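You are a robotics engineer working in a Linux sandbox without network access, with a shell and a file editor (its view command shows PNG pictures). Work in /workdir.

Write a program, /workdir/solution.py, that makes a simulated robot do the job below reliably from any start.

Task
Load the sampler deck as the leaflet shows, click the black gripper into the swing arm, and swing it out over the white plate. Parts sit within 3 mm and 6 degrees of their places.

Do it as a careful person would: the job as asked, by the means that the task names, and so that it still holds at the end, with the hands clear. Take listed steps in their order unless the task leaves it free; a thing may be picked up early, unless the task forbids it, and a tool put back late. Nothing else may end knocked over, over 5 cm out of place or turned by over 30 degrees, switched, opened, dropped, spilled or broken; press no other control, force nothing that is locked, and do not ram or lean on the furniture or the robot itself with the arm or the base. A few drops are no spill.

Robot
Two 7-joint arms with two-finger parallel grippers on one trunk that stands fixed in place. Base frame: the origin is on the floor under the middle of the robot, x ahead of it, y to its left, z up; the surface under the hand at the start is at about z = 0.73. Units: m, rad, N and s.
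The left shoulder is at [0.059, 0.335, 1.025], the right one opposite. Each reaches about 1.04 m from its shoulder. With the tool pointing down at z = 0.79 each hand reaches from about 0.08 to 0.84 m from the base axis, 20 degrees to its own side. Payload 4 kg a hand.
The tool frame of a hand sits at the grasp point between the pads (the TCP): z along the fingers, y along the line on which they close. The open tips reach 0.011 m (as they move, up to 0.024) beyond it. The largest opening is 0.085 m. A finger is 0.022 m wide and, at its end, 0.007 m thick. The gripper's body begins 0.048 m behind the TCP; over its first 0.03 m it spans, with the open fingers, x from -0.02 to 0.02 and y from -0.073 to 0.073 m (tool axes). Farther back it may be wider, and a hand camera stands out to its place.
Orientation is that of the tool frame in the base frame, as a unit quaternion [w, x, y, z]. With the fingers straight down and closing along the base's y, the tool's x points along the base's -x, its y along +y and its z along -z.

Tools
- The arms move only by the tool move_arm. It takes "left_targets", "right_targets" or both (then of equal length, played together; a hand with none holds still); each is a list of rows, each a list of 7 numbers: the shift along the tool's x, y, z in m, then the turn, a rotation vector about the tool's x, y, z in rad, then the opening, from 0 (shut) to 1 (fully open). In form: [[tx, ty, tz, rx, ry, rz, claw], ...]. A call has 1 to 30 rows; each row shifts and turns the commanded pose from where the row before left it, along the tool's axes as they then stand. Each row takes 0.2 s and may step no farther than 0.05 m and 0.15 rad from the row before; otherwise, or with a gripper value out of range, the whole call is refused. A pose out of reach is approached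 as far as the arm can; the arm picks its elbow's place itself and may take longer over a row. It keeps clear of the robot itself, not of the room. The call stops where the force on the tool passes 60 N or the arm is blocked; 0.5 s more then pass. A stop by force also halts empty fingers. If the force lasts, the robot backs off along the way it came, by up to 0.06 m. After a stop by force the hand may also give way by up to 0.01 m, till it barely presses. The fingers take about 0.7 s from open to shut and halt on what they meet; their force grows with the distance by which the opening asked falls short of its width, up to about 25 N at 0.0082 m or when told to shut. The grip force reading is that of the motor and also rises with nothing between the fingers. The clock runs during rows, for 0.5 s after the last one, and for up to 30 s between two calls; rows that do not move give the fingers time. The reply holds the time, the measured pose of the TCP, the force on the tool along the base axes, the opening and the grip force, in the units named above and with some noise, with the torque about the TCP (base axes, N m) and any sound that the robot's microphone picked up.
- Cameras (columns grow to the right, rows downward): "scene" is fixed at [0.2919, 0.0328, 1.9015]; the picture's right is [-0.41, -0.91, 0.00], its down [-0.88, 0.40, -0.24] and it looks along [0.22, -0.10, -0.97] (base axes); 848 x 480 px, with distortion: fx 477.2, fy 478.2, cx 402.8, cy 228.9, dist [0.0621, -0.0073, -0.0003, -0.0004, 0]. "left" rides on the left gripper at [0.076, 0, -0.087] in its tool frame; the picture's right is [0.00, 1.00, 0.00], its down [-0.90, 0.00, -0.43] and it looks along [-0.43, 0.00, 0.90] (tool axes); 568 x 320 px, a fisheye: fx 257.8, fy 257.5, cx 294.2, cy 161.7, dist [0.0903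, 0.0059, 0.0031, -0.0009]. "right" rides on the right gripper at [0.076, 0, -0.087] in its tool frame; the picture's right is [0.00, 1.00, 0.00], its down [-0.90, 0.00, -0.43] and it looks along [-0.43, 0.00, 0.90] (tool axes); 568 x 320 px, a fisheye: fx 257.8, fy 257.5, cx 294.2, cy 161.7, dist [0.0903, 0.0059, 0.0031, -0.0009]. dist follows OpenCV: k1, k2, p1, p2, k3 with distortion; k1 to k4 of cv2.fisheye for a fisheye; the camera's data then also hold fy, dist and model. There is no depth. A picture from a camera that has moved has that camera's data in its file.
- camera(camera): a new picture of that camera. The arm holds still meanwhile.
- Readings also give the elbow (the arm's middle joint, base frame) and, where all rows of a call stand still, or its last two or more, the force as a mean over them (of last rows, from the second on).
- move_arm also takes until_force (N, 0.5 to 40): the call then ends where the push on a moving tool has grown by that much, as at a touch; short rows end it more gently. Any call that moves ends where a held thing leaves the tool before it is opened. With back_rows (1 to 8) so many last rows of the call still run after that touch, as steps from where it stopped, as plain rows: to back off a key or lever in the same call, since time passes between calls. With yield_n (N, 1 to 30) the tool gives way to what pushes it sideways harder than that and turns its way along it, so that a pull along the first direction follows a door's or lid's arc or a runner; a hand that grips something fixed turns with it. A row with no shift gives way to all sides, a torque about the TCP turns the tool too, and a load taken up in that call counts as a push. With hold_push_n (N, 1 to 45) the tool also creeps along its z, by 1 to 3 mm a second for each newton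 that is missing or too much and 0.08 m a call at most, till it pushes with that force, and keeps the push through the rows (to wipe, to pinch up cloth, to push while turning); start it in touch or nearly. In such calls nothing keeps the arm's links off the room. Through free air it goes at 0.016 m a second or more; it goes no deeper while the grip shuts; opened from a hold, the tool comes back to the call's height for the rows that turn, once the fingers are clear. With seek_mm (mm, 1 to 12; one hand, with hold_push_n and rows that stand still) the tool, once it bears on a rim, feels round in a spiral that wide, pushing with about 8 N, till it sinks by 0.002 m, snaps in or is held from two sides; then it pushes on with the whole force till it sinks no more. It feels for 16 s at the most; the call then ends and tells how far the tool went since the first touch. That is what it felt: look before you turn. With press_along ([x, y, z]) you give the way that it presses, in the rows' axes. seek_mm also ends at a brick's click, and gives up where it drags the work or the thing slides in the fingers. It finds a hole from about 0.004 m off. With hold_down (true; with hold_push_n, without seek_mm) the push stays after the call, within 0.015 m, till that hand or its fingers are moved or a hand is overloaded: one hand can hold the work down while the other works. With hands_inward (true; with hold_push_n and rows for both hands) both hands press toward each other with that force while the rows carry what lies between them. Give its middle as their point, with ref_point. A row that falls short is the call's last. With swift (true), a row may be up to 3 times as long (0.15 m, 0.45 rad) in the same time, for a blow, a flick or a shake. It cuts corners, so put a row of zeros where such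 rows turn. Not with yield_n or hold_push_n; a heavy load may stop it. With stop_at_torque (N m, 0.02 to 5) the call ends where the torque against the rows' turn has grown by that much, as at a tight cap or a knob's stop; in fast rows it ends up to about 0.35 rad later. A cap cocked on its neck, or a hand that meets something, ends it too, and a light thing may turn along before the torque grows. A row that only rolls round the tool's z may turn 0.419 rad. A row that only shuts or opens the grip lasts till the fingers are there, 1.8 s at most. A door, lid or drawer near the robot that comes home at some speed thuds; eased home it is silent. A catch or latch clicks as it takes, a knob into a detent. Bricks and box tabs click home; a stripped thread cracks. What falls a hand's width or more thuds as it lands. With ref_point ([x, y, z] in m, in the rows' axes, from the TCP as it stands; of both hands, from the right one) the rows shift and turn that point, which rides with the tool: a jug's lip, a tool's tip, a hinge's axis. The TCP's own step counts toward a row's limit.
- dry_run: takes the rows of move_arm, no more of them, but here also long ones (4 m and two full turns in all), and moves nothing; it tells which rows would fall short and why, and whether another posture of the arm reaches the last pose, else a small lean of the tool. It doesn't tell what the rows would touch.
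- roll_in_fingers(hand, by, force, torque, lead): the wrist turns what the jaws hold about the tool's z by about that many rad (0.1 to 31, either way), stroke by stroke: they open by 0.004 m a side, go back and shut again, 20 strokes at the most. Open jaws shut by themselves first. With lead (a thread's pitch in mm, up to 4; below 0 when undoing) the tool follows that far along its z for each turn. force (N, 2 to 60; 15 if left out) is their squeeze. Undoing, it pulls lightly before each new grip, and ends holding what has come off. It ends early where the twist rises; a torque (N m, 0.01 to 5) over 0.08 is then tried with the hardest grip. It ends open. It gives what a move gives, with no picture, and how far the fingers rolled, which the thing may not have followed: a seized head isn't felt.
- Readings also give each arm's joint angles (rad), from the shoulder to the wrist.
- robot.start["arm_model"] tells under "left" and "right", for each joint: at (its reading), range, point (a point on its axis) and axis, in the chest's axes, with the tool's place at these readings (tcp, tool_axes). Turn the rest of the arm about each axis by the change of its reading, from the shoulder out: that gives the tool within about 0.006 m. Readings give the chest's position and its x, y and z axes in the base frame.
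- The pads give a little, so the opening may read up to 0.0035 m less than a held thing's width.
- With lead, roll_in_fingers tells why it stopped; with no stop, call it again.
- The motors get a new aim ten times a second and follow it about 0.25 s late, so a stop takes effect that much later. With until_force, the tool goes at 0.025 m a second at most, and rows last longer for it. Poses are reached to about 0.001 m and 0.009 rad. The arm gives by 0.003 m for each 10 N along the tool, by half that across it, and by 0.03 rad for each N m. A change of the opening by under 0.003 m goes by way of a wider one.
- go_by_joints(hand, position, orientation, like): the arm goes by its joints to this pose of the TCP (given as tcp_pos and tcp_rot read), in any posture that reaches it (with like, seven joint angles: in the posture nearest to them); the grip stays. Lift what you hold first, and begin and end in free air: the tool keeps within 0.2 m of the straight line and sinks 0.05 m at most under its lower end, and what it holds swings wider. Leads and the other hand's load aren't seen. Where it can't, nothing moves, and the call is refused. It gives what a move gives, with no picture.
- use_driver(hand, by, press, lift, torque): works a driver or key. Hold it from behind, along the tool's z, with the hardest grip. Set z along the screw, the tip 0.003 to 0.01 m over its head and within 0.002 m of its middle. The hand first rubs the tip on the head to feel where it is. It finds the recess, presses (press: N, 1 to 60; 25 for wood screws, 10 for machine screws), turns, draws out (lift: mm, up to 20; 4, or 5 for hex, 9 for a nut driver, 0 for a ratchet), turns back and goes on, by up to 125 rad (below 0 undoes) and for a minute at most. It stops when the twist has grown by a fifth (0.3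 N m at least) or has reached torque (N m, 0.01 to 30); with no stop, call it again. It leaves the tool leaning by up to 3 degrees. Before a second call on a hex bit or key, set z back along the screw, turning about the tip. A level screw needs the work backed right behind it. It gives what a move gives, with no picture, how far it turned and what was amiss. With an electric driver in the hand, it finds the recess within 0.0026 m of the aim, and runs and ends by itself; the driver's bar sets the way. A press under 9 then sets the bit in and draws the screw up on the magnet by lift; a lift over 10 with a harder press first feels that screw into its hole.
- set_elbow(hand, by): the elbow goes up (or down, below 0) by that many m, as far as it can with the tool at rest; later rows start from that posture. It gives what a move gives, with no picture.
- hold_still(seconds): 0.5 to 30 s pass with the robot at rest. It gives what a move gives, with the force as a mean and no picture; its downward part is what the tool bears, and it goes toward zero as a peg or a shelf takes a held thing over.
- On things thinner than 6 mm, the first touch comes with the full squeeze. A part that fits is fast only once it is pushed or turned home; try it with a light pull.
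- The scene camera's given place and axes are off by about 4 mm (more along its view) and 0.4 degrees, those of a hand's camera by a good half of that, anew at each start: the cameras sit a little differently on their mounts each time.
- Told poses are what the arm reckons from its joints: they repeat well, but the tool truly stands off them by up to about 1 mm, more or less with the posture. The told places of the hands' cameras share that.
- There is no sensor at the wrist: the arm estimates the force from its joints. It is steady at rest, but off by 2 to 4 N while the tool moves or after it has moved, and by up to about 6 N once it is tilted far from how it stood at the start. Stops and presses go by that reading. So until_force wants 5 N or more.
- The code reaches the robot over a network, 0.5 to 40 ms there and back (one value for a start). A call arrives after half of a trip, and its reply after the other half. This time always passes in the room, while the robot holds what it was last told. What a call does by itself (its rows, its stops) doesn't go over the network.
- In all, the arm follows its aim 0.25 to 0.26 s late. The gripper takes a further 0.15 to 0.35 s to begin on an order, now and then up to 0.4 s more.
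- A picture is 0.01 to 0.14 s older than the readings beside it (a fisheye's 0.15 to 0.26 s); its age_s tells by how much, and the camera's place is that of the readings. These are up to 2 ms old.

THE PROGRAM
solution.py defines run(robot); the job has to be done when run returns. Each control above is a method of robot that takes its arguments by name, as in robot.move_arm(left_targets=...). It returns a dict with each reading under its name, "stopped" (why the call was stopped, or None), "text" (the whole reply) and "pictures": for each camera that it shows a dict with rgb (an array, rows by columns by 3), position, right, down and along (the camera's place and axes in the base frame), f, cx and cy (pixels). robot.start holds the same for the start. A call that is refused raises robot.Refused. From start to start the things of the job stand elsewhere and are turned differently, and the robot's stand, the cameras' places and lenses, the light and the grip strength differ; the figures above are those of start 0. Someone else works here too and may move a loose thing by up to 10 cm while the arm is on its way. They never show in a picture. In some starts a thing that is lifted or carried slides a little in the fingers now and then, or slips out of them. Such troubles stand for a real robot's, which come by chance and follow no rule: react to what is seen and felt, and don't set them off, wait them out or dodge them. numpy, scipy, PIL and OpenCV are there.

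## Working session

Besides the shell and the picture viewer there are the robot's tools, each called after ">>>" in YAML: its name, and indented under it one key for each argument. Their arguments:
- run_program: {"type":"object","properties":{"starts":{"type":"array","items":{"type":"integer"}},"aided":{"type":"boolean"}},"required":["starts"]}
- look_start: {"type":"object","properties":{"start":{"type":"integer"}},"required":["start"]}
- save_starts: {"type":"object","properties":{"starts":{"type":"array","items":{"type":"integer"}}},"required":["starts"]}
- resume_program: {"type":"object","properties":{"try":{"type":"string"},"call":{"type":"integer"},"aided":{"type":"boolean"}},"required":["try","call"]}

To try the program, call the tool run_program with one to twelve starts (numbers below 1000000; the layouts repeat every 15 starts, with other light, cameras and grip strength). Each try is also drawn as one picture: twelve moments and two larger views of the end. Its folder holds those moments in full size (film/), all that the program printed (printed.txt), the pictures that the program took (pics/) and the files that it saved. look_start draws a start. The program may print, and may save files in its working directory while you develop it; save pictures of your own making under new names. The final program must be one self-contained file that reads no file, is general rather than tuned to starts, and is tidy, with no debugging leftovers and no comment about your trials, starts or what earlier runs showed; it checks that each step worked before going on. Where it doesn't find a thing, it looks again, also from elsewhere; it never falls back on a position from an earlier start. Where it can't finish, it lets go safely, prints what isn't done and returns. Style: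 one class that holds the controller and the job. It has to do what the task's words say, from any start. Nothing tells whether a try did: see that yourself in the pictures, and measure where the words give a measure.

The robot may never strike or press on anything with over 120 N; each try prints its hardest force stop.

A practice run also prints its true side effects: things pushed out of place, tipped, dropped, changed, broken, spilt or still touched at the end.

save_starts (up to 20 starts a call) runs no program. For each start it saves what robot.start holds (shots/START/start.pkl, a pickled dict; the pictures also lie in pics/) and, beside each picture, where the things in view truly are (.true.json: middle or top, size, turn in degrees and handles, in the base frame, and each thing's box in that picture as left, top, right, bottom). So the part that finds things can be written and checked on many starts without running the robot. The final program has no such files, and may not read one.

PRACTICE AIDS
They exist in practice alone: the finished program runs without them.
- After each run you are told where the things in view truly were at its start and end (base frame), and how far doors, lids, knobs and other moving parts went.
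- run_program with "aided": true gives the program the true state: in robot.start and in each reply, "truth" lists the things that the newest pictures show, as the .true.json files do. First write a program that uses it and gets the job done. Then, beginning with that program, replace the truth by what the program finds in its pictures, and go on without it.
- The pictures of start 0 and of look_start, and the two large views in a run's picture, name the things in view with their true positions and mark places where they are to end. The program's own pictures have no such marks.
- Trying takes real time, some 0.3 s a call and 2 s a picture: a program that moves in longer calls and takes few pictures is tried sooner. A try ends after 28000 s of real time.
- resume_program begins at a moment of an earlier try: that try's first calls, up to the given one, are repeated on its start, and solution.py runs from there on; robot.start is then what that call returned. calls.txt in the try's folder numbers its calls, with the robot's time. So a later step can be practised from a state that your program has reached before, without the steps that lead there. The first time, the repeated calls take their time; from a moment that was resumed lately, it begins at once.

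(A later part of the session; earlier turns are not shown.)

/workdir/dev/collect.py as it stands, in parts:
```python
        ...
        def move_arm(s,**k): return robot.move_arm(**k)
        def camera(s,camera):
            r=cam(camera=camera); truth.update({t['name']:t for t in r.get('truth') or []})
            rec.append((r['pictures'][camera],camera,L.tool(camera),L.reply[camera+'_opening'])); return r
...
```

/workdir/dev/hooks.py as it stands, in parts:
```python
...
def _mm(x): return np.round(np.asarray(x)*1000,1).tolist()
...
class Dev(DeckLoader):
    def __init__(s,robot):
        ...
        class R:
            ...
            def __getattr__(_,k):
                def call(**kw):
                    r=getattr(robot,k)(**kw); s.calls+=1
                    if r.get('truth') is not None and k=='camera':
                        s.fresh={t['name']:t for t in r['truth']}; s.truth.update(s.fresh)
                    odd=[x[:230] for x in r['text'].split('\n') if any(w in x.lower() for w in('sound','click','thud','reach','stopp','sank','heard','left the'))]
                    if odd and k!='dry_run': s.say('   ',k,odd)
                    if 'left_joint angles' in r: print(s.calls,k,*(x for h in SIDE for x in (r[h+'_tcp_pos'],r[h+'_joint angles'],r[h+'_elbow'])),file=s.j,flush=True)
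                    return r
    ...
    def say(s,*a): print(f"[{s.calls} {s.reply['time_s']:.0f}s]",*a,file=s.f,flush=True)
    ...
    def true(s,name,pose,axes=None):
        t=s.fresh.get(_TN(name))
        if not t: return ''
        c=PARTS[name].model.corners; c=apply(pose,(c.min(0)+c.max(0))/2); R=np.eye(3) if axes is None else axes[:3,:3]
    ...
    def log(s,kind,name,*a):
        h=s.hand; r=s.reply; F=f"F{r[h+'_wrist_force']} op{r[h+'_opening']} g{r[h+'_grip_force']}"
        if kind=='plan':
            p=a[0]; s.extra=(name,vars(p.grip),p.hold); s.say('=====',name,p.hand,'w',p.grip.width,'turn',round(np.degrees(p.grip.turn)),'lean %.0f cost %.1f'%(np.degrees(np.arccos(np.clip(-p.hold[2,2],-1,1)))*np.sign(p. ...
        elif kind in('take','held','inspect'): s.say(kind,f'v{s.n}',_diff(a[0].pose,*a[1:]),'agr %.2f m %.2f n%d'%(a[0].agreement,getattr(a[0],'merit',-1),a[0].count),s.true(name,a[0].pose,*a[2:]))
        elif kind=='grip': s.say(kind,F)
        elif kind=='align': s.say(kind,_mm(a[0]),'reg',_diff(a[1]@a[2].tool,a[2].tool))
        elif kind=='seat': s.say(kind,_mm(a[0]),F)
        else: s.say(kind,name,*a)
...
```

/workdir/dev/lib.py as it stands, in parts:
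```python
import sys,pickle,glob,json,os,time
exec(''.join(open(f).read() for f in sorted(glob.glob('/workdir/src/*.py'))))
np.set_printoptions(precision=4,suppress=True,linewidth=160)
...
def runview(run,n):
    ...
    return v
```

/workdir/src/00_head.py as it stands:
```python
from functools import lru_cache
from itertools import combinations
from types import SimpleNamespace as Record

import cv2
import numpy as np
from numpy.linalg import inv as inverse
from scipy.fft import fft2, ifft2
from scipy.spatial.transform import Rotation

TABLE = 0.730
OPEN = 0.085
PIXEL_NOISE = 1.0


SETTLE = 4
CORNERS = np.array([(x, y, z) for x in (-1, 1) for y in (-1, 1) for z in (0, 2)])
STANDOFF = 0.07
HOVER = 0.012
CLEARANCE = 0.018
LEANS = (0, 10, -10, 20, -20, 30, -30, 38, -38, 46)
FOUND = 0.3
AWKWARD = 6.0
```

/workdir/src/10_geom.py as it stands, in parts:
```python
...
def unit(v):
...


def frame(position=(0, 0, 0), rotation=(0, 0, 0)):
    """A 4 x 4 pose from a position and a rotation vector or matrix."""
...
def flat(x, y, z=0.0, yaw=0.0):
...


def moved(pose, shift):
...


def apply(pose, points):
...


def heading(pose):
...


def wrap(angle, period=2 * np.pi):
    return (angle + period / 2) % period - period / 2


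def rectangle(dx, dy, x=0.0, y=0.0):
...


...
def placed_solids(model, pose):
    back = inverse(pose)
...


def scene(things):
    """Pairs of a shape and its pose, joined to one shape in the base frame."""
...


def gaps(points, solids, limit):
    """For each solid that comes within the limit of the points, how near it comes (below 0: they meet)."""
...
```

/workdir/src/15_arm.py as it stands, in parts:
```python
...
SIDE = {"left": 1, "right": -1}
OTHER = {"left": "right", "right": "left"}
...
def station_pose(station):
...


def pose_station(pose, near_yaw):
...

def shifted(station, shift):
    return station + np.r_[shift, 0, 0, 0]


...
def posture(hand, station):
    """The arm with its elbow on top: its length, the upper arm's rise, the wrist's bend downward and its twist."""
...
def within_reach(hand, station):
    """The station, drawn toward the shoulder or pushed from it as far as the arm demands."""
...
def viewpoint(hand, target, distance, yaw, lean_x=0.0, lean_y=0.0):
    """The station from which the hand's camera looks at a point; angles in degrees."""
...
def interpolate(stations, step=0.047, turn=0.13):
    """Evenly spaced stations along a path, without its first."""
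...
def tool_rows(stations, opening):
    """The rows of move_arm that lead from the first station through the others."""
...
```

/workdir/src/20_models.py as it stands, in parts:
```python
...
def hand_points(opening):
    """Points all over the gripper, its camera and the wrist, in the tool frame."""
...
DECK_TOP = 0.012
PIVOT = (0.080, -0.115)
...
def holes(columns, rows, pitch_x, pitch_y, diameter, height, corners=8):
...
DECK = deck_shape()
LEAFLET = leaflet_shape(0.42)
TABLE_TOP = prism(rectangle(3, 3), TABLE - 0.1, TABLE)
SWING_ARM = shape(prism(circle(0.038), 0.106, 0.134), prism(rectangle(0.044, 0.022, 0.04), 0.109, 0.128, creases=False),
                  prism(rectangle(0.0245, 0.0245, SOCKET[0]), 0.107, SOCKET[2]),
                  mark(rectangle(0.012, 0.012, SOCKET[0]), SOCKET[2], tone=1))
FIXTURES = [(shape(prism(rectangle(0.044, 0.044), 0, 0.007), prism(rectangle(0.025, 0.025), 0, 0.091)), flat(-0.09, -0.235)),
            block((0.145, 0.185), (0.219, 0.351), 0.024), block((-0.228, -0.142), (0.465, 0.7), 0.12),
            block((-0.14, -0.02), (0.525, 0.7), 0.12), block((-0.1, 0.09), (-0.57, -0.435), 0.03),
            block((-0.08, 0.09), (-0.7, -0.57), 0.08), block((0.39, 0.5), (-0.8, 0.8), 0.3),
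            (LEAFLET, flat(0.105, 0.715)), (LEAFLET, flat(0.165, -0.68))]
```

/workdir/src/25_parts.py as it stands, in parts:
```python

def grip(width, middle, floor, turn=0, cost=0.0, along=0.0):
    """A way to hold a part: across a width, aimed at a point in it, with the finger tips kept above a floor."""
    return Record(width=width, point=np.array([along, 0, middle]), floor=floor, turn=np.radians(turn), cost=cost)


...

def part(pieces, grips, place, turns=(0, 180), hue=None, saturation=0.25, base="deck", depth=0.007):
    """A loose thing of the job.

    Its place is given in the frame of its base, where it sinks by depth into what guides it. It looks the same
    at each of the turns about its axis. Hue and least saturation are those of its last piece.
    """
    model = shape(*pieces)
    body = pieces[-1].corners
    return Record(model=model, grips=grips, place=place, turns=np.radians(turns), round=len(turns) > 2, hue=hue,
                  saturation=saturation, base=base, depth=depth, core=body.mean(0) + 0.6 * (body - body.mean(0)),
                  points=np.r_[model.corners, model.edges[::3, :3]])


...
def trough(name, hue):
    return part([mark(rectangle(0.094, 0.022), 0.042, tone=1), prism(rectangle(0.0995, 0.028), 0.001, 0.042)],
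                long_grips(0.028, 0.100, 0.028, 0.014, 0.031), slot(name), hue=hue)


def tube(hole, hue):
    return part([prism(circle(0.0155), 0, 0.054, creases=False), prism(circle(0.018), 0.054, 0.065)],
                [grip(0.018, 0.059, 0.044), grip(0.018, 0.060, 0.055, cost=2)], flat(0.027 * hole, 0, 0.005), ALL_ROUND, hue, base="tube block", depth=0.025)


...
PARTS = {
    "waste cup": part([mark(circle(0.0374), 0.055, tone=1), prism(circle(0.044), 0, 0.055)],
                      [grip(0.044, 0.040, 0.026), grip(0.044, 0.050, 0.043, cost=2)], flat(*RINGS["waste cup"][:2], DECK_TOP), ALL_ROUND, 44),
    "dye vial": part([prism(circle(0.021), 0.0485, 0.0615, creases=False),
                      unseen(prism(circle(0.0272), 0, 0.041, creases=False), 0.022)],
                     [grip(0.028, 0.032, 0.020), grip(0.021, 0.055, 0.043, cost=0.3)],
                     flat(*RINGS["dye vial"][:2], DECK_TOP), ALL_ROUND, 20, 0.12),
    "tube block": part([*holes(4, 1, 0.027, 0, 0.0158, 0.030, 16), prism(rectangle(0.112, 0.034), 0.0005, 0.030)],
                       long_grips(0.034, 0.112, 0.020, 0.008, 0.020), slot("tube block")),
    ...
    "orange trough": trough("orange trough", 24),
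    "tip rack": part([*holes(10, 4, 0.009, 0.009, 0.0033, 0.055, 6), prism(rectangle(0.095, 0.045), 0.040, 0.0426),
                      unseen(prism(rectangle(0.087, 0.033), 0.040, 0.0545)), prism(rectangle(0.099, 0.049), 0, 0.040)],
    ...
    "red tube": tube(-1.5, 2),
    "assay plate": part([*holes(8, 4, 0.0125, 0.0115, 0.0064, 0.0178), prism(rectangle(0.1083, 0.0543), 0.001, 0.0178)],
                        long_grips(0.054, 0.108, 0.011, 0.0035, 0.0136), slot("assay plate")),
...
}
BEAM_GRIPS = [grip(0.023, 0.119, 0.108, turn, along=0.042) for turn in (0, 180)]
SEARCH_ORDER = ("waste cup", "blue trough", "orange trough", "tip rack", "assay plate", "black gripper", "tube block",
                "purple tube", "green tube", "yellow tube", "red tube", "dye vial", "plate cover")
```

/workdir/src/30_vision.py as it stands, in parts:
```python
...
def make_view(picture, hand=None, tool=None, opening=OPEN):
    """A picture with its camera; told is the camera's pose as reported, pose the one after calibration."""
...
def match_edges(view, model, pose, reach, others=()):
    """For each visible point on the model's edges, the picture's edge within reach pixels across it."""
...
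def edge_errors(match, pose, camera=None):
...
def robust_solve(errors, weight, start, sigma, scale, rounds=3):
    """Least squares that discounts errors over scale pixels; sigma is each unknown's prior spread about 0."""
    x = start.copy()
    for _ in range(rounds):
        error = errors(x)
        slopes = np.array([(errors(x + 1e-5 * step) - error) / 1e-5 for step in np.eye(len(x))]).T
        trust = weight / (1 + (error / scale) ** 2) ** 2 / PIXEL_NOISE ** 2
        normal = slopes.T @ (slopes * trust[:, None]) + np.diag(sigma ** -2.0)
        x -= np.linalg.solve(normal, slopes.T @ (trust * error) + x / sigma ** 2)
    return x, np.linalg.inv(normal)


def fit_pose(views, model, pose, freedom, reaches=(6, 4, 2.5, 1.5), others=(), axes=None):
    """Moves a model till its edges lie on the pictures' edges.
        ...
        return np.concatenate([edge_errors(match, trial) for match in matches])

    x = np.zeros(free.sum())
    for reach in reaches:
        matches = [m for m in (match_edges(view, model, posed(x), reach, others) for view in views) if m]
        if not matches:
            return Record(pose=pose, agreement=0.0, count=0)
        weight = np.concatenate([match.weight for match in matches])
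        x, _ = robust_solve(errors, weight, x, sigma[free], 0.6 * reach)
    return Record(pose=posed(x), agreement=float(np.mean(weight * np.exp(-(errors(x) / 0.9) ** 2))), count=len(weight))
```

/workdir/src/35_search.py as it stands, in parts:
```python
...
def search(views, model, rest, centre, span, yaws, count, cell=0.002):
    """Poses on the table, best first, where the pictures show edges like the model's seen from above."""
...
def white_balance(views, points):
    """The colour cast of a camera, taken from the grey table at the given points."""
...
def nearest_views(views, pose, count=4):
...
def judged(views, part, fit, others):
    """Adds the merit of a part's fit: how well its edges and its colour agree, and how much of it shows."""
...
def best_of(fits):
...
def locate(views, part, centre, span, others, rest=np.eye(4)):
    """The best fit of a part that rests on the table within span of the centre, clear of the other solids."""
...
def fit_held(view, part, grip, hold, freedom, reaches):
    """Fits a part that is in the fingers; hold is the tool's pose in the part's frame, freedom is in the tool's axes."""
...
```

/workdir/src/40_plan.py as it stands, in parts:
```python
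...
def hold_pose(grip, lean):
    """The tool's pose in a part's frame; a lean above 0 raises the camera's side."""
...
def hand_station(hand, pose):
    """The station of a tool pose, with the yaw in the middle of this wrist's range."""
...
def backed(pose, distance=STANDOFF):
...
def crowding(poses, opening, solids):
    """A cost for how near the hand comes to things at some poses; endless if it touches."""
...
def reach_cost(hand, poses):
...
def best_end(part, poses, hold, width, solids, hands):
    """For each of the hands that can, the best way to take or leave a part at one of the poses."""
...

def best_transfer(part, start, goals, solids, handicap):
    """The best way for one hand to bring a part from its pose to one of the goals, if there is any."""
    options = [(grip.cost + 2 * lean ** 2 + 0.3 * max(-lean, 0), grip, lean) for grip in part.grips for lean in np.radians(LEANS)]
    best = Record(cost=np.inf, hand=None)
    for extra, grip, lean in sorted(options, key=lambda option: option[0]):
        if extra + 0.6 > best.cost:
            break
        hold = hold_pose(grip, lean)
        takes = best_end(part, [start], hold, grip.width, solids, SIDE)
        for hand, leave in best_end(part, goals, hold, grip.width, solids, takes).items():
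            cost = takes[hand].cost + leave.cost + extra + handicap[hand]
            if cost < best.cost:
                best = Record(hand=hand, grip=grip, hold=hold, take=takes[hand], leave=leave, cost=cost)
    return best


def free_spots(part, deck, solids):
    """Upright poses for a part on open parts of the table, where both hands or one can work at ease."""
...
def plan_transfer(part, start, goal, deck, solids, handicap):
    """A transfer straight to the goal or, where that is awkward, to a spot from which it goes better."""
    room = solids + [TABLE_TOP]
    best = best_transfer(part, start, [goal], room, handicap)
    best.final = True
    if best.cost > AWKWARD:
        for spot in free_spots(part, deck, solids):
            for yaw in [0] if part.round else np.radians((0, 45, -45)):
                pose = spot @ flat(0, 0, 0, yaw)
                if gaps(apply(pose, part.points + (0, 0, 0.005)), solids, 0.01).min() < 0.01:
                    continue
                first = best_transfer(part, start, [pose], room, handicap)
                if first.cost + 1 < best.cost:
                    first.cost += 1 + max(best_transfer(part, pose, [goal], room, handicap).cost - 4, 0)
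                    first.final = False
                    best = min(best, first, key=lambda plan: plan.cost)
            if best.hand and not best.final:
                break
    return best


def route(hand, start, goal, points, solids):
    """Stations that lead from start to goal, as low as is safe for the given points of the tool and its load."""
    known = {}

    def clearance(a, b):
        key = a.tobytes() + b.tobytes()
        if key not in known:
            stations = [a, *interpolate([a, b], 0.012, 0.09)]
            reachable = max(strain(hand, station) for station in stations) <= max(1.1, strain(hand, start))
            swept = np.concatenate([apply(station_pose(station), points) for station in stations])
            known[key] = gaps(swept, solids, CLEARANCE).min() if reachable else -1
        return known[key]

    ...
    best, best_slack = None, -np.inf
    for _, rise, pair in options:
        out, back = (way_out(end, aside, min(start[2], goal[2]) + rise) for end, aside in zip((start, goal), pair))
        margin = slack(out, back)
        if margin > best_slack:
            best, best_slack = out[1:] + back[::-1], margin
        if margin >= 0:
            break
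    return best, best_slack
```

```bash
cd /workdir && python - <<'E'
s=open('src/00_head.py').read()
s=s.replace("38, -38, 46)","38, -38, 46, -46, 54)")
open('src/00_head.py','w').write(s)

s=open('src/25_parts.py').read()
s=s.replace('''def grip(width, middle, floor, turn=0, cost=0.0, along=0.0):
    """A way to hold a part: across a width, aimed at a point in it, with the finger tips kept above a floor."""
    return Record(width=width, point=np.array([along, 0, middle]), floor=floor, turn=np.radians(turn), cost=cost)
''','''def grip(width, middle, floor, turn=0, cost=0.0, along=0.0, leans=LEANS):
    """A way to hold a part: across a width, aimed at a point in it, with the finger tips kept above a floor."""
    return Record(width=width, point=np.array([along, 0, middle]), floor=floor, turn=np.radians(turn), cost=cost,
                  leans=np.radians(leans))


def raising_grips(width, middle):
    """Slanting grips with which a round part that lies on its side can be stood up."""
    reach = min((width / 2 - 0.011) / 0.72, 0.008)
    return [grip(width, middle, middle - 0.0086 - 0.695 * reach, leans=(46, -46))]
''')
s=s.replace("def part(pieces, grips, place, turns=(0, 180), hue=None, saturation=0.25, base=\"deck\", depth=0.007):","def part(pieces, grips, place, turns=(0, 180), hue=None, saturation=0.25, base=\"deck\", depth=0.007, raising=()):")
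s=s.replace("return Record(model=model, grips=grips, place=place,","return Record(model=model, grips=grips, raising=raising, place=place,")
s=s.replace("base=\"tube block\", depth=0.025)","base=\"tube block\", depth=0.025,\n                raising=raising_grips(0.0158, 0.042))")
s=s.replace("ALL_ROUND, 44),","ALL_ROUND, 44,\n                      raising=raising_grips(0.044, 0.036)),")
s=s.replace("ALL_ROUND, 20, 0.12),","ALL_ROUND, 20, 0.12, raising=raising_grips(0.028, 0.03)),")
s=s.replace("holes(4, 1, 0.027, 0, 0.0158, 0.030, 16)","holes(4, 1, 0.027, 0, 0.0164, 0.030, 16)").replace("holes(8, 4, 0.0125, 0.0115, 0.0064, 0.0178)","holes(8, 4, 0.0125, 0.0115, 0.007, 0.0178)").replace("0.009, 0.009, 0.0033, 0.055, 6","0.009, 0.009, 0.0039, 0.055, 6").replace("rectangle(0.094, 0.022), 0.042","rectangle(0.094, 0.0228), 0.042")
open('src/25_parts.py','w').write(s)

s=open('src/40_plan.py').read()
s=s.replace('''def best_transfer(part, start, goals, solids, handicap):
    """The best way for one hand to bring a part from its pose to one of the goals, if there is any."""
    options = [(grip.cost + 2 * lean ** 2 + 0.3 * max(-lean, 0), grip, lean) for grip in part.grips for lean in np.radians(LEANS)]''','''def best_transfer(part, grips, start, goal, solids, handicap):
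    """The best way for one hand to bring a part from its pose to the goal, if there is any."""
    options = [(grip.cost + 2 * lean ** 2 + 0.3 * max(-lean, 0), grip, lean) for grip in grips for lean in grip.leans]''')
s=s.replace("best_end(part, goals, hold, grip.width, solids, takes)","best_end(part, [goal], hold, grip.width, solids, takes)")
s=s.replace("best = best_transfer(part, start, [goal], room, handicap)","best = best_transfer(part, part.grips, start, goal, room, handicap)")
s=s.replace("first = best_transfer(part, start, [pose], room, handicap)","first = best_transfer(part, part.grips if start[2, 2] > 0.7 else part.raising, start, pose, room, handicap)")
s=s.replace("max(best_transfer(part, pose, [goal], room, handicap).cost - 4, 0)","max(best_transfer(part, part.grips, pose, goal, room, handicap).cost - 4, 0)")
s=s.replace('''            known[key] = gaps(swept, solids, CLEARANCE).min() if reachable else -1
''','''            gap = gaps(swept, solids, CLEARANCE).min() if reachable else -2
            known[key] = gap - (gap < 0.0005)
''')
s=s.replace("    return best, best_slack\n","    return best if best_slack > -0.5 else None\n")
s=s.replace('''def route(hand''','''def plan_swing(arm, angle, solids, carried, handicap):
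    """The best hand and its tool's poses for turning the swing arm by its beam through an angle."""
    options = []
    for grip in BEAM_GRIPS:
        for lean in grip.leans:
            poses = [arm @ flat(0, 0, 0, turn) @ hold_pose(grip, lean) for turn in np.linspace(0, angle, 19)]
            ends = [backed(poses[0]), backed(poses[-1])]
            cost = crowding(poses[::3] + ends, BEAM_OPENING, solids) + crowding([poses[0], ends[0]], BEAM_OPENING, carried)
            for hand in SIDE:
                yaws = [hand_station(hand, pose)[3] for pose in (poses[0], poses[-1])]
                if abs(yaws[1] - yaws[0]) < np.pi:
                    options.append(Record(hand=hand, poses=poses,
                                          cost=cost + 2 * lean ** 2 + reach_cost(hand, poses + ends) + handicap[hand]))
    return min(options, key=lambda option: option.cost)


def route(hand''')
open('src/40_plan.py','w').write(s)
s=open('src/25_parts.py').read()
s=s.replace("SEARCH_ORDER =","BEAM_OPENING = 0.04\nSEARCH_ORDER =")
open('src/25_parts.py','w').write(s)

s=open('src/35_search.py').read()
s+='''

def follow_held(view, load):
    """Fits a carried part anew: as it sat before, unless the picture speaks clearly for a slide in the fingers."""
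    same = best = fit_held(view, load.part, load.grip, load.hold, (0.0004, 0.0004, 0.0004, 0.003, 0.004, 0.003), (2, 1.5))
    down = unit(-view.tool[2, :3] * (1, 0, 1))
    pivot = frame(apply(inverse(load.hold), load.grip.point))
    slides = [(drop, aside, pitch) for drop in np.arange(0, 0.028, 0.003) for aside in (0, 0.004, -0.004)
              for pitch in (0, 0.08, -0.08, 0.16, -0.16, 0.26, -0.26, 0.38, -0.38)]
    for drop, aside, pitch in sorted(slides, key=lambda slide: 10 * slide[0] + 70 * abs(slide[1]) + 3 * abs(slide[2])):
        if best.merit > 0.88 * load.merit:
            break
        slide = pivot @ frame(drop * down + (aside, 0, 0), (0, pitch, 0)) @ inverse(pivot)
        fit = fit_held(view, load.part, load.grip, load.hold @ inverse(slide), (0.002, 0.0004, 0.002, 0.004, 0.03, 0.004), (4, 2))
        if fit.merit > max(best.merit, same.merit + 0.08):
            best = fit
    return best


def fit_resting(views, part, pose, others, tilt=0.03):
    """Fits a part near a pose, free to lie a little high or aslant."""
    yaw = tilt * (not part.round or pose[2, 2] < 0.7)
    return judged(views, part, fit_pose(views, part.model, pose, (0.002, 0.002, 0.002, tilt, tilt, yaw), (5, 3, 1.5), others), others)


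def resting_ways(part):
    """Poses in which a part can lie on a level ground: upright, on either side or upside down."""
    rolls = (0, 90) if part.round else (0, 90, 180) if len(part.turns) > 1 else (0, 90, 180, 270)
    turned = [frame(rotation=(np.radians(roll), 0, 0)) for roll in rolls]
    return turned[:1] + [moved(pose, (0, 0, -apply(pose, part.model.corners)[:, 2].min())) for pose in turned[1:]]


def facing(part, pose, goal):
    """Of the poses in which a part looks the same, the one nearest to the goal."""
    turn = heading(inverse(pose) @ goal)
    return pose @ flat(0, 0, 0, turn - (0 if part.round else wrap(turn, 2 * np.pi / len(part.turns))))


def misplacement(part, pose, goal):
    """How far the farthest corner of a part is from where it belongs."""
    return np.linalg.norm(apply(facing(part, pose, goal), part.points) - apply(goal, part.points), axis=1).max()
'''
open('src/35_search.py','w').write(s)
E
cat > src/50_robot.py <<'E'


# ---------------------------------------------------------------- the job

class Unfinished(Exception):
    """A step of the job can't be done."""


class Setback(Exception):
    """An attempt went wrong and has to be made anew."""


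class DeckLoader:
    """Finds the parts, loads the sampler deck, mounts the gripper and swings it over the plate."""

    def __init__(self, robot):
        self.robot = robot
        self.station = {hand: np.array([0, 0, 0, side * (np.pi - robot.start[hand + "_joint angles"][6]), 0, 0])
                        for hand, side in SIDE.items()}
        self.opening = {hand: OPEN for hand in SIDE}
        self.mount = {hand: np.eye(4) for hand in SIDE}
        self.white = {hand: np.ones(3) for hand in SIDE}
        self.handicap = {hand: 0.0 for hand in SIDE}
        self.poses = {}
        self.seated = []
        self.heard = ""
        self.load = None
        self.note(robot.start)

    # ------------------------------------------------------------ moving

    def note(self, reply):
        self.reply = reply
        self.heard += str(reply.get("heard", ""))
        for hand in SIDE:
            self.station[hand] = pose_station(told_tool(reply, hand), self.station[hand][3])

    def tool(self, hand):
        return station_pose(self.station[hand])

    def station_for(self, hand, pose):
        return pose_station(pose, self.station[hand][3])

    def move(self, paths, still=0, step=0.047, **options):
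        """Leads hands through lists of stations, then rests for some rows. Tells whether nothing stopped them."""
        tracks = {hand: interpolate([self.station[hand], *path], step) for hand, path in paths.items()}
        count = max(map(len, tracks.values())) + still
        tracks = {hand: [self.station[hand], *track, *[track[-1]] * (count - len(track))] for hand, track in tracks.items()}
        for first in range(0, count, 30):
            pieces = {hand: track[first:first + 31] for hand, track in tracks.items()}
            rows = {hand + "_targets": tool_rows(piece, self.opening[hand]) for hand, piece in pieces.items()}
            reply = self.robot.move_arm(**rows, **options)
            arrived = not reply["stopped"]
            for hand, piece in pieces.items():
                misses = [pose_distance(station_pose(station), told_tool(reply, hand)) for station in piece]
                self.station[hand] = piece[np.argmin(misses)]
                arrived = arrived and misses[-1] < 0.02
            self.note(reply)
            if not arrived:
                return False
        return True

    def press(self, hand, station, step):
        """Moves gently to a station; one stop may be noise in the force, a second one is a touch."""
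        return any(self.move({hand: [station]}, step=step, until_force=force) for force in (8, 10))

    def set_fingers(self, hand, opening):
        self.opening[hand] = opening
        self.move({hand: []}, still=6)

    def travel(self, hand, goal, still=SETTLE):
        """Leads a hand, with what it holds, round all known things to a station."""
        sag = posture(hand, self.station[hand]).elbow - self.reply[hand + "_elbow"][2]
        if sag > 0.025 and not self.load:
            self.note(self.robot.set_elbow(hand=hand, by=float(sag)))
        points = hand_points(round(max(self.opening[hand], self.reply[hand + "_opening"]), 3))[::2]
        if self.load:
            outline = self.load.part.points
            points = np.r_[points, apply(inverse(self.load.hold), np.r_[outline, outline - (0, 0, 0.008)])]
        path = route(hand, self.station[hand], goal, points, self.solids() + [TABLE_TOP])
        if path is None or not self.move({hand: path}, still):
            self.handicap[hand] += 1
            raise Setback("the way was barred")

    def park(self, hand):
        station = np.array([0.41, 0.56 * SIDE[hand], 1.0, np.pi * SIDE[hand], 0, 0])
        if np.linalg.norm(self.station[hand] - station) > 0.05:
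            self.travel(hand, station, still=0)

    def let_go(self, hand, opening):
        """Opens the fingers and draws them back."""
        self.load = None
        self.set_fingers(hand, opening)
        self.move({hand: [within_reach(hand, self.station_for(hand, backed(self.tool(hand))))]}, SETTLE, 0.02)

    # ------------------------------------------------------------ looking

    def view_of(self, hand, picture):
        view = make_view(picture, hand, self.tool(hand), self.reply[hand + "_opening"])
        view.pose, view.white = view.told @ self.mount[hand], self.white[hand]
        return view

    def look(self, hand):
        return self.view_of(hand, self.robot.camera(camera=hand)["pictures"][hand])

    def look_with_both(self, left, right):
        self.move({"left": [left], "right": [right]}, still=SETTLE)
        return [self.look(hand) for hand in SIDE]

    def look_around(self, point, distance=0.3):
        """Pictures of a place from three sides, taken by the hand that is nearer."""
        hand = "left" if point[1] > 0 else "right"
        self.park(OTHER[hand])
        self.opening[hand] = OPEN
        views = []
        for yaw, lean_x, lean_y in ((115, 10, 0), (180, 0, 0), (245, 10, 0)):
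            with suppress(Setback):
                self.travel(hand, viewpoint(hand, point, distance, SIDE[hand] * yaw, lean_x, lean_y))
            views.append(self.look(hand))
        return views

    def survey(self, turn=0):
        """Pictures of the whole table, with both hands turned by some degrees from their usual way."""
        views = []
        for x, y, lean in ((-0.19, 0.13, 0), (0, 0.13, 20), (0.17, 0.13, 35), (0.17, -0.09, 35), (0, -0.09, 20),
                           (-0.19, -0.09, 0)):
            views += self.look_with_both(*(viewpoint(hand, self.on_deck((x, y + 0.24 * side, 0)), 0.38, (180 + turn) * side, lean)
                                           for hand, side in SIDE.items()))
        return views

    def on_deck(self, points):
        return apply(self.poses["deck"], points)

    def solids(self, *without):
        """The solids of everything known, except the named things."""
        things = [(model, self.poses["deck"] @ pose) for model, pose in FIXTURES]
        things += [(MODELS[name], pose) for name, pose in self.poses.items() if name not in without]
        return [solid for thing in things for solid in placed_solids(*thing)]

    def goal(self, name):
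        return self.poses[PARTS[name].base] @ PARTS[name].place

    def register(self, view, others=()):
        """Corrects a view by the deck and what is seated on it; returns the correction."""
        fixed = scene([(MODELS[name], self.poses[name]) for name in ("deck", "swing arm", *self.seated)])
        fit = fit_pose([view], fixed, np.eye(4), (0.001,) * 3 + (0.004,) * 3, (4, 2.5, 1.5), others, axes=view.tool)
        correction = inverse(fit.pose)
        view.pose, view.tool = correction @ view.pose, correction @ view.tool
        return correction

    # ------------------------------------------------------------ finding things

    def find_deck(self):
        views = [self.view_of(hand, self.robot.start["pictures"][hand]) for hand in SIDE]
        for x, y in ((0.6, 0.0), (0.6, 0.15), (0.6, -0.15), (0.45, 0.0), (None, None)):
            guesses = search(views, DECK, np.eye(4), (0.6, 0), (0.35, 0.55), np.radians(np.arange(-21, 22, 1.5)), 3, 0.003)
            fits = [fit_pose(views, DECK, guess.pose, (0.01, 0.01, 0, 0, 0, 0.03)) for guess in guesses]
            best = max(fits, key=lambda fit: fit.agreement, default=None)
            if best and best.agreement > 0.38:
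                self.poses["deck"] = best.pose
                return
            if x is not None:
                views = self.look_with_both(*(viewpoint(hand, (x, y + 0.15 * side, TABLE), 0.42, 180 * side, 15)
                                              for hand, side in SIDE.items()))
        raise Unfinished("the deck was not found")

    def calibrate(self, views):
        """Fits the deck's place and the way both cameras sit on their mounts to all the pictures at once."""
        start = self.poses["deck"]

        def unpack(x):
            return start @ flat(x[0], x[1], 0, x[2]), {"left": frame(x[3:6], x[6:9]), "right": frame(x[9:12], x[12:])}

        def errors(x):
            deck, mount = unpack(x)
            return np.concatenate([edge_errors(match, deck, match.view.told @ mount[match.view.hand]) for match in matches])

        x = np.zeros(15)
        sigma = np.array([0.01, 0.01, 0.03] + 2 * ([0.002] * 3 + [0.004] * 3))
        for reach in (7, 5, 3, 2, 1.5):
            matches = [m for m in (match_edges(view, DECK, self.poses["deck"], reach) for view in views) if m]
            x = robust_solve(errors, np.concatenate([match.weight for match in matches]), x, sigma, 0.6 * reach)
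            self.poses["deck"], self.mount = unpack(x)
            for view in views:
                view.pose = view.told @ self.mount[view.hand]
        table = self.on_deck([(x, y, 0) for x in np.arange(-0.3, 0.13, 0.02) for y in np.arange(-0.42, 0.45, 0.02)
                              if abs(x) > 0.12 or abs(y) > 0.19])
        for hand in SIDE:
            self.white[hand] = white_balance([view for view in views if view.hand == hand], table)
        for view in views:
            view.white = self.white[view.hand]

    def find_leaflet(self, views):
        feet = search(views, LEAFLET, np.eye(4), self.on_deck((0.18, -0.05, 0))[:2], (0.07, 0.12),
                      np.radians(np.arange(-12, 13, 1.5)), 1, 0.003)
        for foot in feet:
            near = nearest_views(views, foot.pose, 8)
            fits = [fit_pose(near, LEAFLET, foot.pose @ flat(0, y), (0.005, 0.02, 0, 0, 0, 0.02), (9, 5, 2.5, 1.5))
                    for y in np.arange(-0.135, 0.14, 0.015)]
            self.poses["leaflet"] = max(fits, key=lambda fit: fit.agreement).pose

    def find_swing_arm(self, views):
        """Finds the angle of the swing arm, by the gripper too once that is in it."""
        pivot = self.poses["deck"] @ flat(*PIVOT, 0, -np.pi / 2)
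        mounted = "black gripper" in self.seated
        model = scene([(SWING_ARM, np.eye(4))] + [(MODELS["black gripper"], PARTS["black gripper"].place)] * mounted)
        near, others = nearest_views(views, pivot, 6), self.solids("swing arm", *["black gripper"] * mounted)
        fits = [fit_pose(near, model, pivot @ flat(0, 0, 0, -angle), (0, 0, 0, 0, 0, 0.1), others=others)
                for angle in np.radians(np.arange(0, 91, 5))]
        self.poses["swing arm"] = max(fits, key=lambda fit: fit.agreement).pose
        if mounted:
            self.poses["black gripper"] = self.goal("black gripper")

    def find_parts(self, views):
        """Looks for the parts that are not yet known, standing anywhere on the table."""
        for name in SEARCH_ORDER:
            if name not in self.poses:
                fit = locate(views, PARTS[name], self.on_deck((0.02, 0.02, 0))[:2], (0.38, 0.52), self.solids())
                self.log("note", name, "found %.2f" % fit.merit)
                if fit.merit > FOUND:
                    self.poses[name] = fit.pose

    def find_all(self):
        self.find_deck()
        views = []
        for yaw, lean in ((90, -15), (270, 15)):
            views += self.look_with_both(viewpoint("left", self.on_deck((-0.04, 0.15, 0)), 0.3, yaw, 10, lean),
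                                         viewpoint("right", self.on_deck((-0.04, -0.15, 0)), 0.3, yaw - 360, 10, lean))
        views += self.survey()
        self.calibrate(views)
        self.find_leaflet(views)
        self.find_swing_arm(views)
        self.find_parts(views)
        for turn in (50, -50):
            if not set(PARTS) <= set(self.poses):
                self.find_parts(self.survey(turn))
        missing = [name for name in PARTS if name not in self.poses]
        if missing:
            raise Unfinished("not found: " + ", ".join(missing))

    def find_astray(self, name, views, centre, span):
        """Looks for a part on its place, then standing or lying on the table or the deck."""
        part, others = PARTS[name], self.solids()
        best = fit_resting(nearest_views(views, self.goal(name)), part, self.goal(name), self.solids("deck"))
        for rest in resting_ways(part):
            for level in (0, DECK_TOP):
                if best.merit < SURE:
                    fit = locate(views, part, centre, span, others, moved(rest, (0, 0, level)))
                    if fit.merit > 0:
                        loose = fit_resting(nearest_views(views, fit.pose), part, fit.pose, self.solids("deck"), 0.06)
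                        best = best_of([best, loose if loose.merit > fit.merit + 0.1 else fit])
        self.log("astray", name, best)
        if best.merit > FOUND:
            self.poses[name] = best.pose
        return name in self.poses

    def find_again(self, name, last):
        """Looks for a part round the place where it was last, then all over the table."""
        self.poses.pop(name, None)
        if self.find_astray(name, self.look_around((*last[:2], TABLE)), last[:2], (0.17, 0.17)):
            return
        for turn in (0, 50):
            for hand in SIDE:
                self.park(hand)
            if self.find_astray(name, self.survey(turn), self.on_deck((0.02, 0.02, 0))[:2], (0.38, 0.52)):
                return
        raise Unfinished(f"the {name} was lost")

E
cat > src/55_job.py <<'E'
    # ------------------------------------------------------------ handling a part

    def take(self, name, plan):
        """Goes to a part, looks at it once more from close by, grips it and lifts it."""
        part, hand, pose = PARTS[name], plan.hand, self.poses[name]
        self.park(OTHER[hand])
        self.opening[hand] = plan.take.opening
        self.travel(hand, hand_station(hand, backed(pose @ plan.take.turn @ plan.hold)))
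        view, others = self.look(hand), self.solids(name, "deck")
        yaw = 0.03 * (not part.round or pose[2, 2] < 0.99)
        fit = judged([view], part, fit_pose([view], part.model, pose, (0.003, 0.003, 0, 0, 0, yaw), others=others), others)
        self.log("take", name, fit, pose)
        if fit.merit < FOUND:
            raise Setback("it is not where it was")
        self.poses[name] = fit.pose
        tool = fit.pose @ plan.take.turn @ plan.hold
        self.move({hand: [self.station_for(hand, backed(tool, 0.055))]}, step=0.01)
        if not self.press(hand, self.station_for(hand, tool), 0.005):
            raise Setback("the fingers met something")
        self.set_fingers(hand, 0)
        self.log("grip", name)
        if abs(self.reply[hand + "_opening"] - plan.grip.width + 0.0005) > 0.0035:
            raise Setback("the grip has the wrong width")
        view = self.look(hand)
        fit = fit_held(view, part, plan.grip, plan.hold, (0.0015, 0.001, 0.0005, 0.004, 0.004, 0.006), (4, 2.5, 1.5))
        self.log("held", name, fit, view.tool @ inverse(plan.hold), view.tool)
        if fit.merit < FAINT:
            raise Setback("it is not in the fingers as it should be")
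        self.load = Record(name=name, part=part, hand=hand, grip=plan.grip, hold=fit.hold, merit=fit.merit)
        del self.poses[name]
        self.lift(HOVER + (part.depth if fit.pose[2, 3] > 0 and pose[2, 3] > TABLE + 0.005 else 0.007))

    def lift(self, height):
        hand = self.load.hand
        self.move({hand: [shifted(self.station[hand], (0, 0, height))]}, step=0.012)
        self.check_grip()

    def gripping(self):
        return self.load and self.reply[self.load.hand + "_opening"] > self.load.grip.width - 0.005

    def check_grip(self):
        if not self.gripping():
            raise Setback("it slipped out of the fingers")

    def look_at_load(self):
        """Sees how the load sits in the fingers and the tool stands to the deck; returns the correction of poses."""
        load = self.load
        self.check_grip()
        view = self.look(load.hand)
        fit = follow_held(view, load)
        self.log("held", load.name, fit, view.tool @ inverse(load.hold), view.tool)
        if fit.merit < 0.4 * load.merit:
            raise Setback("it is not seen in the fingers")
        load.hold = fit.hold
        return self.register(view, placed_solids(load.part.model, fit.pose))

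    def carry(self, goal, leave):
        """Brings the load over a goal and lines it up; returns the station that seats it and the way to leave it."""
        load, hand = self.load, self.load.hand
        up = (0, 0, load.part.depth + HOVER)
        tool = goal @ leave.turn @ load.hold
        for _ in range(5):
            hover = hand_station(hand, moved(tool, up))
            if np.linalg.norm(hover - self.station[hand]) > 0.3 or np.linalg.norm((hover - self.station[hand])[:2]) > 0.02:
                self.travel(hand, hover)
            else:
                self.move({hand: [hover]}, SETTLE, 0.01)
            planned = load.hold
            correction = self.look_at_load()
            if pose_distance(planned, load.hold) > 0.006 and crowding([goal @ leave.turn @ load.hold], leave.opening,
                                                                      self.solids() + [TABLE_TOP]) == np.inf:
                leave = best_end(load.part, [goal], load.hold, load.grip.width, self.solids() + [TABLE_TOP], [hand]).get(hand)
                if not leave:
                    raise Setback("it has turned too far in the fingers")
            tool = inverse(correction) @ goal @ leave.turn @ load.hold
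            change = hand_station(hand, moved(tool, up)) - self.station[hand]
            self.log("align", load.name, change, correction, Record(tool=self.tool(hand)))
            if np.linalg.norm(change[:2]) < 0.004 and change[2] < HOVER - 0.004 and np.linalg.norm(change[3:]) < 0.03:
                return self.station_for(hand, tool), leave
        raise Setback("it does not stay still in the fingers")

    def lower(self, station, goal):
        """Lowers the load to its seat; tells whether it went in rather than stopping on a rim."""
        load, hand = self.load, self.load.hand
        self.move({hand: [shifted(station, (0, 0, load.part.depth + 0.005))]}, 2, 0.01)
        self.press(hand, shifted(station, (0, 0, -0.001)), 0.002)
        self.log("seat", load.name, self.station[hand] - station)
        allowed = max(0.003, load.part.depth - 0.009)
        if self.station[hand][2] - station[2] < allowed:
            return True
        self.move({hand: []}, still=SETTLE)
        correction = self.look_at_load()
        return (correction @ self.tool(hand) @ inverse(load.hold))[2, 3] - goal[2, 3] < allowed

    def click_in(self):
        """Pushes the gripper's peg home; tells whether the catch has taken, by its sound or by a light pull."""
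        hand = self.load.hand
        for force in (14, 20, 28):
            if not self.heard:
                self.move({hand: [shifted(self.station[hand], (0, 0, -0.007))]}, step=0.001, until_force=force)
                self.log("grip", "click")
        return "snap" in self.heard or not self.move({hand: [shifted(self.station[hand], (0, 0, 0.008))]}, step=0.001, until_force=7)

    def put(self, goal, leave, final):
        """Carries the load to a goal and leaves it there; after a jam it tries again a little to the side."""
        load = self.load
        for nudge in ((0, 0), (0, 0), (1, 0), (-1, 0), (0, 1), (0, -1)):
            station, leave = self.carry(goal, leave)
            self.heard = ""
            if self.lower(shifted(station, 0.0013 * np.r_[nudge, 0]), goal):
                if not final or load.part.base != "swing arm" or self.click_in():
                    self.poses[load.name] = goal
                    self.let_go(load.hand, leave.opening)
                    return
            self.lift(max(station[2] + load.part.depth + HOVER - self.station[load.hand][2], 0))
        raise Setback("it jams")

    def put_aside(self):
        """Stands the load on a free spot of the table; failing that, lowers it where it is till it touches."""
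        load, hand = self.load, self.load.hand
        spots = [spot @ flat(0, 0, 0, yaw) for spot in free_spots(load.part, self.poses["deck"], self.solids())
                 for yaw in ([0] if load.part.round else [0, 0.7, -0.7])]
        leave = best_end(load.part, spots, load.hold, load.grip.width, self.solids() + [TABLE_TOP], [hand]).get(hand)
        with suppress(Setback):
            if leave:
                self.lift(load.part.depth)
                self.travel(hand, hand_station(hand, moved(leave.pose @ leave.turn @ load.hold, (0, 0, 0.05))))
        if self.gripping():
            self.press(hand, np.r_[self.station[hand][:2], TABLE + 0.026, self.station[hand][3:]], 0.003)

    def withdraw(self, hand):
        """Leaves a hand empty and clear of the work after a setback; returns where it was."""
        if self.gripping():
            self.put_aside()
        last = self.station[hand][:3]
        self.let_go(hand, self.opening[hand] or min(self.reply[hand + "_opening"] + 0.012, OPEN))
        return last

    def in_place(self, name, views):
        """Tells whether the pictures show a part on its place."""
        part, goal = PARTS[name], self.goal(name)
        others = self.solids(name, "deck", "plate cover")
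        fit = fit_resting(views, part, goal, others, 0.02)
        self.log("inspect", name, fit, goal)
        if fit.merit < FAINT or misplacement(part, fit.pose, goal) > SEATED:
            return False
        self.poses[name] = fit_pose(views, part.model, goal, (0.001, 0.001, 0, 0, 0, 0.01 * (not part.round)), (3, 1.5), others).pose
        return True

    def bring(self, name):
        """One go at bringing a part to its place, or to a spot on the way; tells whether it is on its place."""
        part = PARTS[name]
        plan = plan_transfer(part, self.poses[name], self.goal(name), self.poses["deck"], self.solids(name), self.handicap)
        if not plan.hand:
            raise Unfinished(f"the {name} can't be gripped where it is")
        self.log("plan", name, plan)
        try:
            self.take(name, plan)
            self.put(plan.leave.pose, plan.leave, plan.final)
            if not plan.final:
                return False
            view = self.look(plan.hand)
            self.register(view, placed_solids(part.model, self.goal(name)))
            if self.in_place(name, [view]):
                return True
            last = self.goal(name)[:3, 3]
        except Setback as setback:
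            self.log("note", name, "SETBACK", setback)
            last = self.withdraw(plan.hand)
            last = self.poses[name][:3, 3] if name in self.poses else last
        self.find_again(name, last)
        if misplacement(part, self.poses[name], self.goal(name)) > SEATED:
            return False
        self.poses[name] = facing(part, self.poses[name], self.goal(name))
        return part.base != "swing arm" or "snap" in self.heard

    def install(self, name):
        self.handicap = {hand: 0.0 for hand in SIDE}
        if not any(self.bring(name) for _ in range(7)):
            raise Unfinished(f"the {name} would not go to its place")
        self.seated.append(name)

    # ------------------------------------------------------------ the steps

    def misplaced_parts(self):
        """Looks the deck over; returns the seated parts that are not on their places."""
        views = self.look_around(self.on_deck((-0.01, -0.02, 0.04)))
        self.find_swing_arm(views)
        for view in views:
            self.register(view)
        return [name for name in self.seated if not self.in_place(name, views)]

    def load_deck(self):
        for name in PARTS:
            if PARTS[name].base == "swing arm":
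                self.put_right()
            self.install(name)

    def put_right(self):
        for name in self.misplaced_parts():
            self.seated.remove(name)
            self.find_again(name, self.goal(name)[:3, 3])
            if misplacement(PARTS[name], self.poses[name], self.goal(name)) > SEATED:
                self.install(name)
            else:
                self.poses[name] = facing(PARTS[name], self.poses[name], self.goal(name))
                self.seated.append(name)

    def swing_left(self):
        """The angle by which the swing arm has yet to turn to stand over the plate."""
        return wrap(heading(self.poses["deck"]) + np.pi - heading(self.poses["swing arm"]))

    def swing(self):
        """Takes the swing arm by its beam and leads it round to its stop."""
        arm, angle = self.poses["swing arm"], self.swing_left()
        carried = scene([(MODELS[name], self.poses[name]) for name in ("swing arm", "black gripper")]).solids
        plan = plan_swing(arm, angle - 0.015, self.solids("swing arm", "black gripper"), carried, self.handicap)
        if plan.cost == np.inf:
            raise Unfinished("the swing arm can't be gripped")
        hand = plan.hand
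        self.log("note", "swing", plan.cost, hand)
        try:
            self.park(OTHER[hand])
            self.opening[hand] = BEAM_OPENING
            self.travel(hand, hand_station(hand, backed(plan.poses[0])))
            back = inverse(self.register(self.look(hand)))
            stations = [hand_station(hand, back @ pose) for pose in plan.poses]
            if not self.press(hand, stations[0], 0.005):
                raise Setback("the fingers met something")
            self.set_fingers(hand, 0)
            self.log("grip", "swing")
            if abs(self.reply[hand + "_opening"] - BEAM_GRIPS[0].width) < 0.004:
                self.move({hand: stations[1:]}, 2, until_force=25)
                self.log("grip", "swing")
                self.poses["swing arm"] = self.tool(hand) @ inverse(back @ plan.poses[0]) @ arm
                self.poses["black gripper"] = self.goal("black gripper")
        except Setback as setback:
            self.log("note", "swing", "SETBACK", setback)
        self.let_go(hand, BEAM_OPENING)

    def swing_out(self):
        """Swings the arm over the plate and looks everything over."""
        for _ in range(3):
            self.swing()
            misplaced = self.misplaced_parts()
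            self.log("note", "swing left", np.degrees(self.swing_left()))
            if misplaced:
                self.seated = [name for name in self.seated if name not in misplaced]
                raise Unfinished("parts have left their places")
            if abs(self.swing_left()) < 0.02:
                return
        raise Unfinished("the swing arm would not go over the plate")

    def finish(self):
        """Lets go of what is still held and takes both hands clear."""
        with suppress(Setback, self.robot.Refused):
            if self.load:
                self.withdraw(self.load.hand)
        for hand in SIDE if "deck" in self.poses else ():
            with suppress(Setback, self.robot.Refused):
                self.park(hand)

    def run(self):
        try:
            self.find_all()
            self.load_deck()
            self.swing_out()
            print("The deck is loaded and the gripper is swung out over the plate.")
        except (Unfinished, Setback, self.robot.Refused) as trouble:
            left = [name for name in PARTS if name not in self.seated]
            if "swing arm" not in self.poses or abs(self.swing_left()) >= 0.02:
                left.append("swinging the arm out")
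            print(f"Stopped: {trouble}. Not done: {', '.join(left)}.")
        self.finish()

    def log(self, *a):
        pass


def run(robot):
    DeckLoader(robot).run()
E
python - <<'E'
import os; os.chdir('/workdir')
s=open('src/00_head.py').read()
s=s.replace("from functools","from contextlib import suppress\nfrom functools")+"FAINT = 0.2\nSURE = 0.6\nSEATED = 0.004\n"
open('src/00_head.py','w').write(s)
s=open('src/15_arm.py').read()
s=s.replace('''def shifted(station''','''def told_tool(reply, hand):
    w, x, y, z = reply[hand + "_tcp_rot"]
    return frame(reply[hand + "_tcp_pos"], Rotation.from_quat([x, y, z, w]).as_matrix())


def shifted(station''')
open('src/15_arm.py','w').write(s)
s=open('src/10_geom.py').read()
s=s.replace('''def wrap(angle''','''def pose_distance(a, b):
    """How far two poses are apart, with a turn counted by its sweep at 0.1 m."""
    return np.linalg.norm((a - b)[:3, 3]) + 0.1 * Rotation.from_matrix(a[:3, :3].T @ b[:3, :3]).magnitude()


def wrap(angle''')
open('src/10_geom.py','w').write(s)
s=open('src/30_vision.py').read()
s=s.replace("    return x, np.linalg.inv(normal)","    return x").replace("x, _ = robust_solve","x = robust_solve")
open('src/30_vision.py','w').write(s)
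s=open('src/25_parts.py').read()
s=s.replace("BEAM_GRIPS =",'MODELS = {"deck": DECK, "leaflet": LEAFLET, "swing arm": SWING_ARM, **{name: part.model for name, part in PARTS.items()}}\nBEAM_GRIPS =')
open('src/25_parts.py','w').write(s)
s=open('dev/hooks.py').read()
s=s.replace("        elif kind=='grip':","        elif kind=='astray': f=a[0]; s.say(kind,name,'m %.2f'%f.merit,_mm(f.pose[:3,3]),'up %.2f'%f.pose[2,2],s.true(name,f.pose))\n        elif kind=='grip':")
s=s.replace("                    odd=[","                    if r.get('stopped') and 'as much as was asked' not in r['stopped']: s.say('    STOP',r['stopped'][:200])\n                    if r.get('heard'): s.say('    HEARD',r['heard'])\n                    odd=[").replace("('sound','click','thud','reach','stopp','sank','heard','left the')","('sound','reach','sank','heard')")
s=s.replace("elif kind in('take','held','inspect'): s.say(kind,","elif kind in('take','held','inspect'): s.say(kind,name[:9] if kind=='inspect' else '',")
open('dev/hooks.py','w').write(s)
E
./build.sh dev/hooks.py
cat > /tmp/a.py <<'E'
exec(open('/workdir/dev/lib.py').read())
import re
# offline replay of in-hand tracking on run 014
for run in ('014_start0','014_start1','014_start2','014_start3'):
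    out=''
    for l in open(f'/workdir/runs/{run}/log.txt'):
        m=re.search(r'===== (\w+ \w+)',l)
        if m: name=m[1]; load=None
        m=re.search(r'held v(\d+)',l)
        if m:
            v=runview(run,int(m[1])); _,g,hold=v.d['extra']; P=PARTS[name]; g=Record(point=np.array([0,0,g['middle']]))
            if not load:
                f=fit_held(v,P,g,hold,(0.0015,0.001,0.0005,0.004,0.004,0.006),(4,2.5,1.5)); load=Record(part=P,grip=g,hold=f.hold,merit=f.merit)
            else:
                t=time.time(); f=follow_held(v,load); d=pose_distance(f.hold,load.hold)
                out+=' %s %.2f>%.2f'%(name[:3],load.merit,f.merit)+(' D%.0f'%(d*1000) if d>.0015 else '')+(' %.1fs'%(time.time()-t) if time.time()-t>.3 else '')
    print(out)
E
python /tmp/a.py
```

```text
1483 solution.py
 was 0.73>0.83 dye 0.58>0.54 tub 0.78>0.69 blu 0.51>0.59 ora 0.50>0.49 tip 0.52>0.56 pur 0.63>0.66 gre 0.56>0.74 yel 0.45>0.67 red 0.72>0.78 ass 0.66>0.65 pla 0.44>0.54 bla 0.72>0.67
 was 0.68>0.82 dye 0.55>0.50 D2 tub 0.85>0.76 D20 blu 0.53>0.62 ora 0.53>0.52 tip 0.58>0.58 pur 0.55>0.57 gre 0.45>0.72 yel 0.56>0.59 red 0.56>0.71
 was 0.67>0.70 dye 0.55>0.56 tub 0.67>0.74 blu 0.47>0.56 ora 0.52>0.56 tip 0.53>0.49 pur 0.50>0.61 gre 0.50>0.79 yel 0.45>0.75 red 0.61>0.64 ass 0.59>0.51 1.1s pla 0.73>0.84 D4 bla 0.65>0.66
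 was 0.74>0.83 dye 0.60>0.65 tub 0.72>0.67 blu 0.46>0.47 ora 0.56>0.57 tip 0.56>0.51 pur 0.58>0.51 gre 0.62>0.72 yel 0.57>0.60 red 0.65>0.62 ass 0.59>0.55 pla 0.76>0.76 bla 0.55>0.66
```

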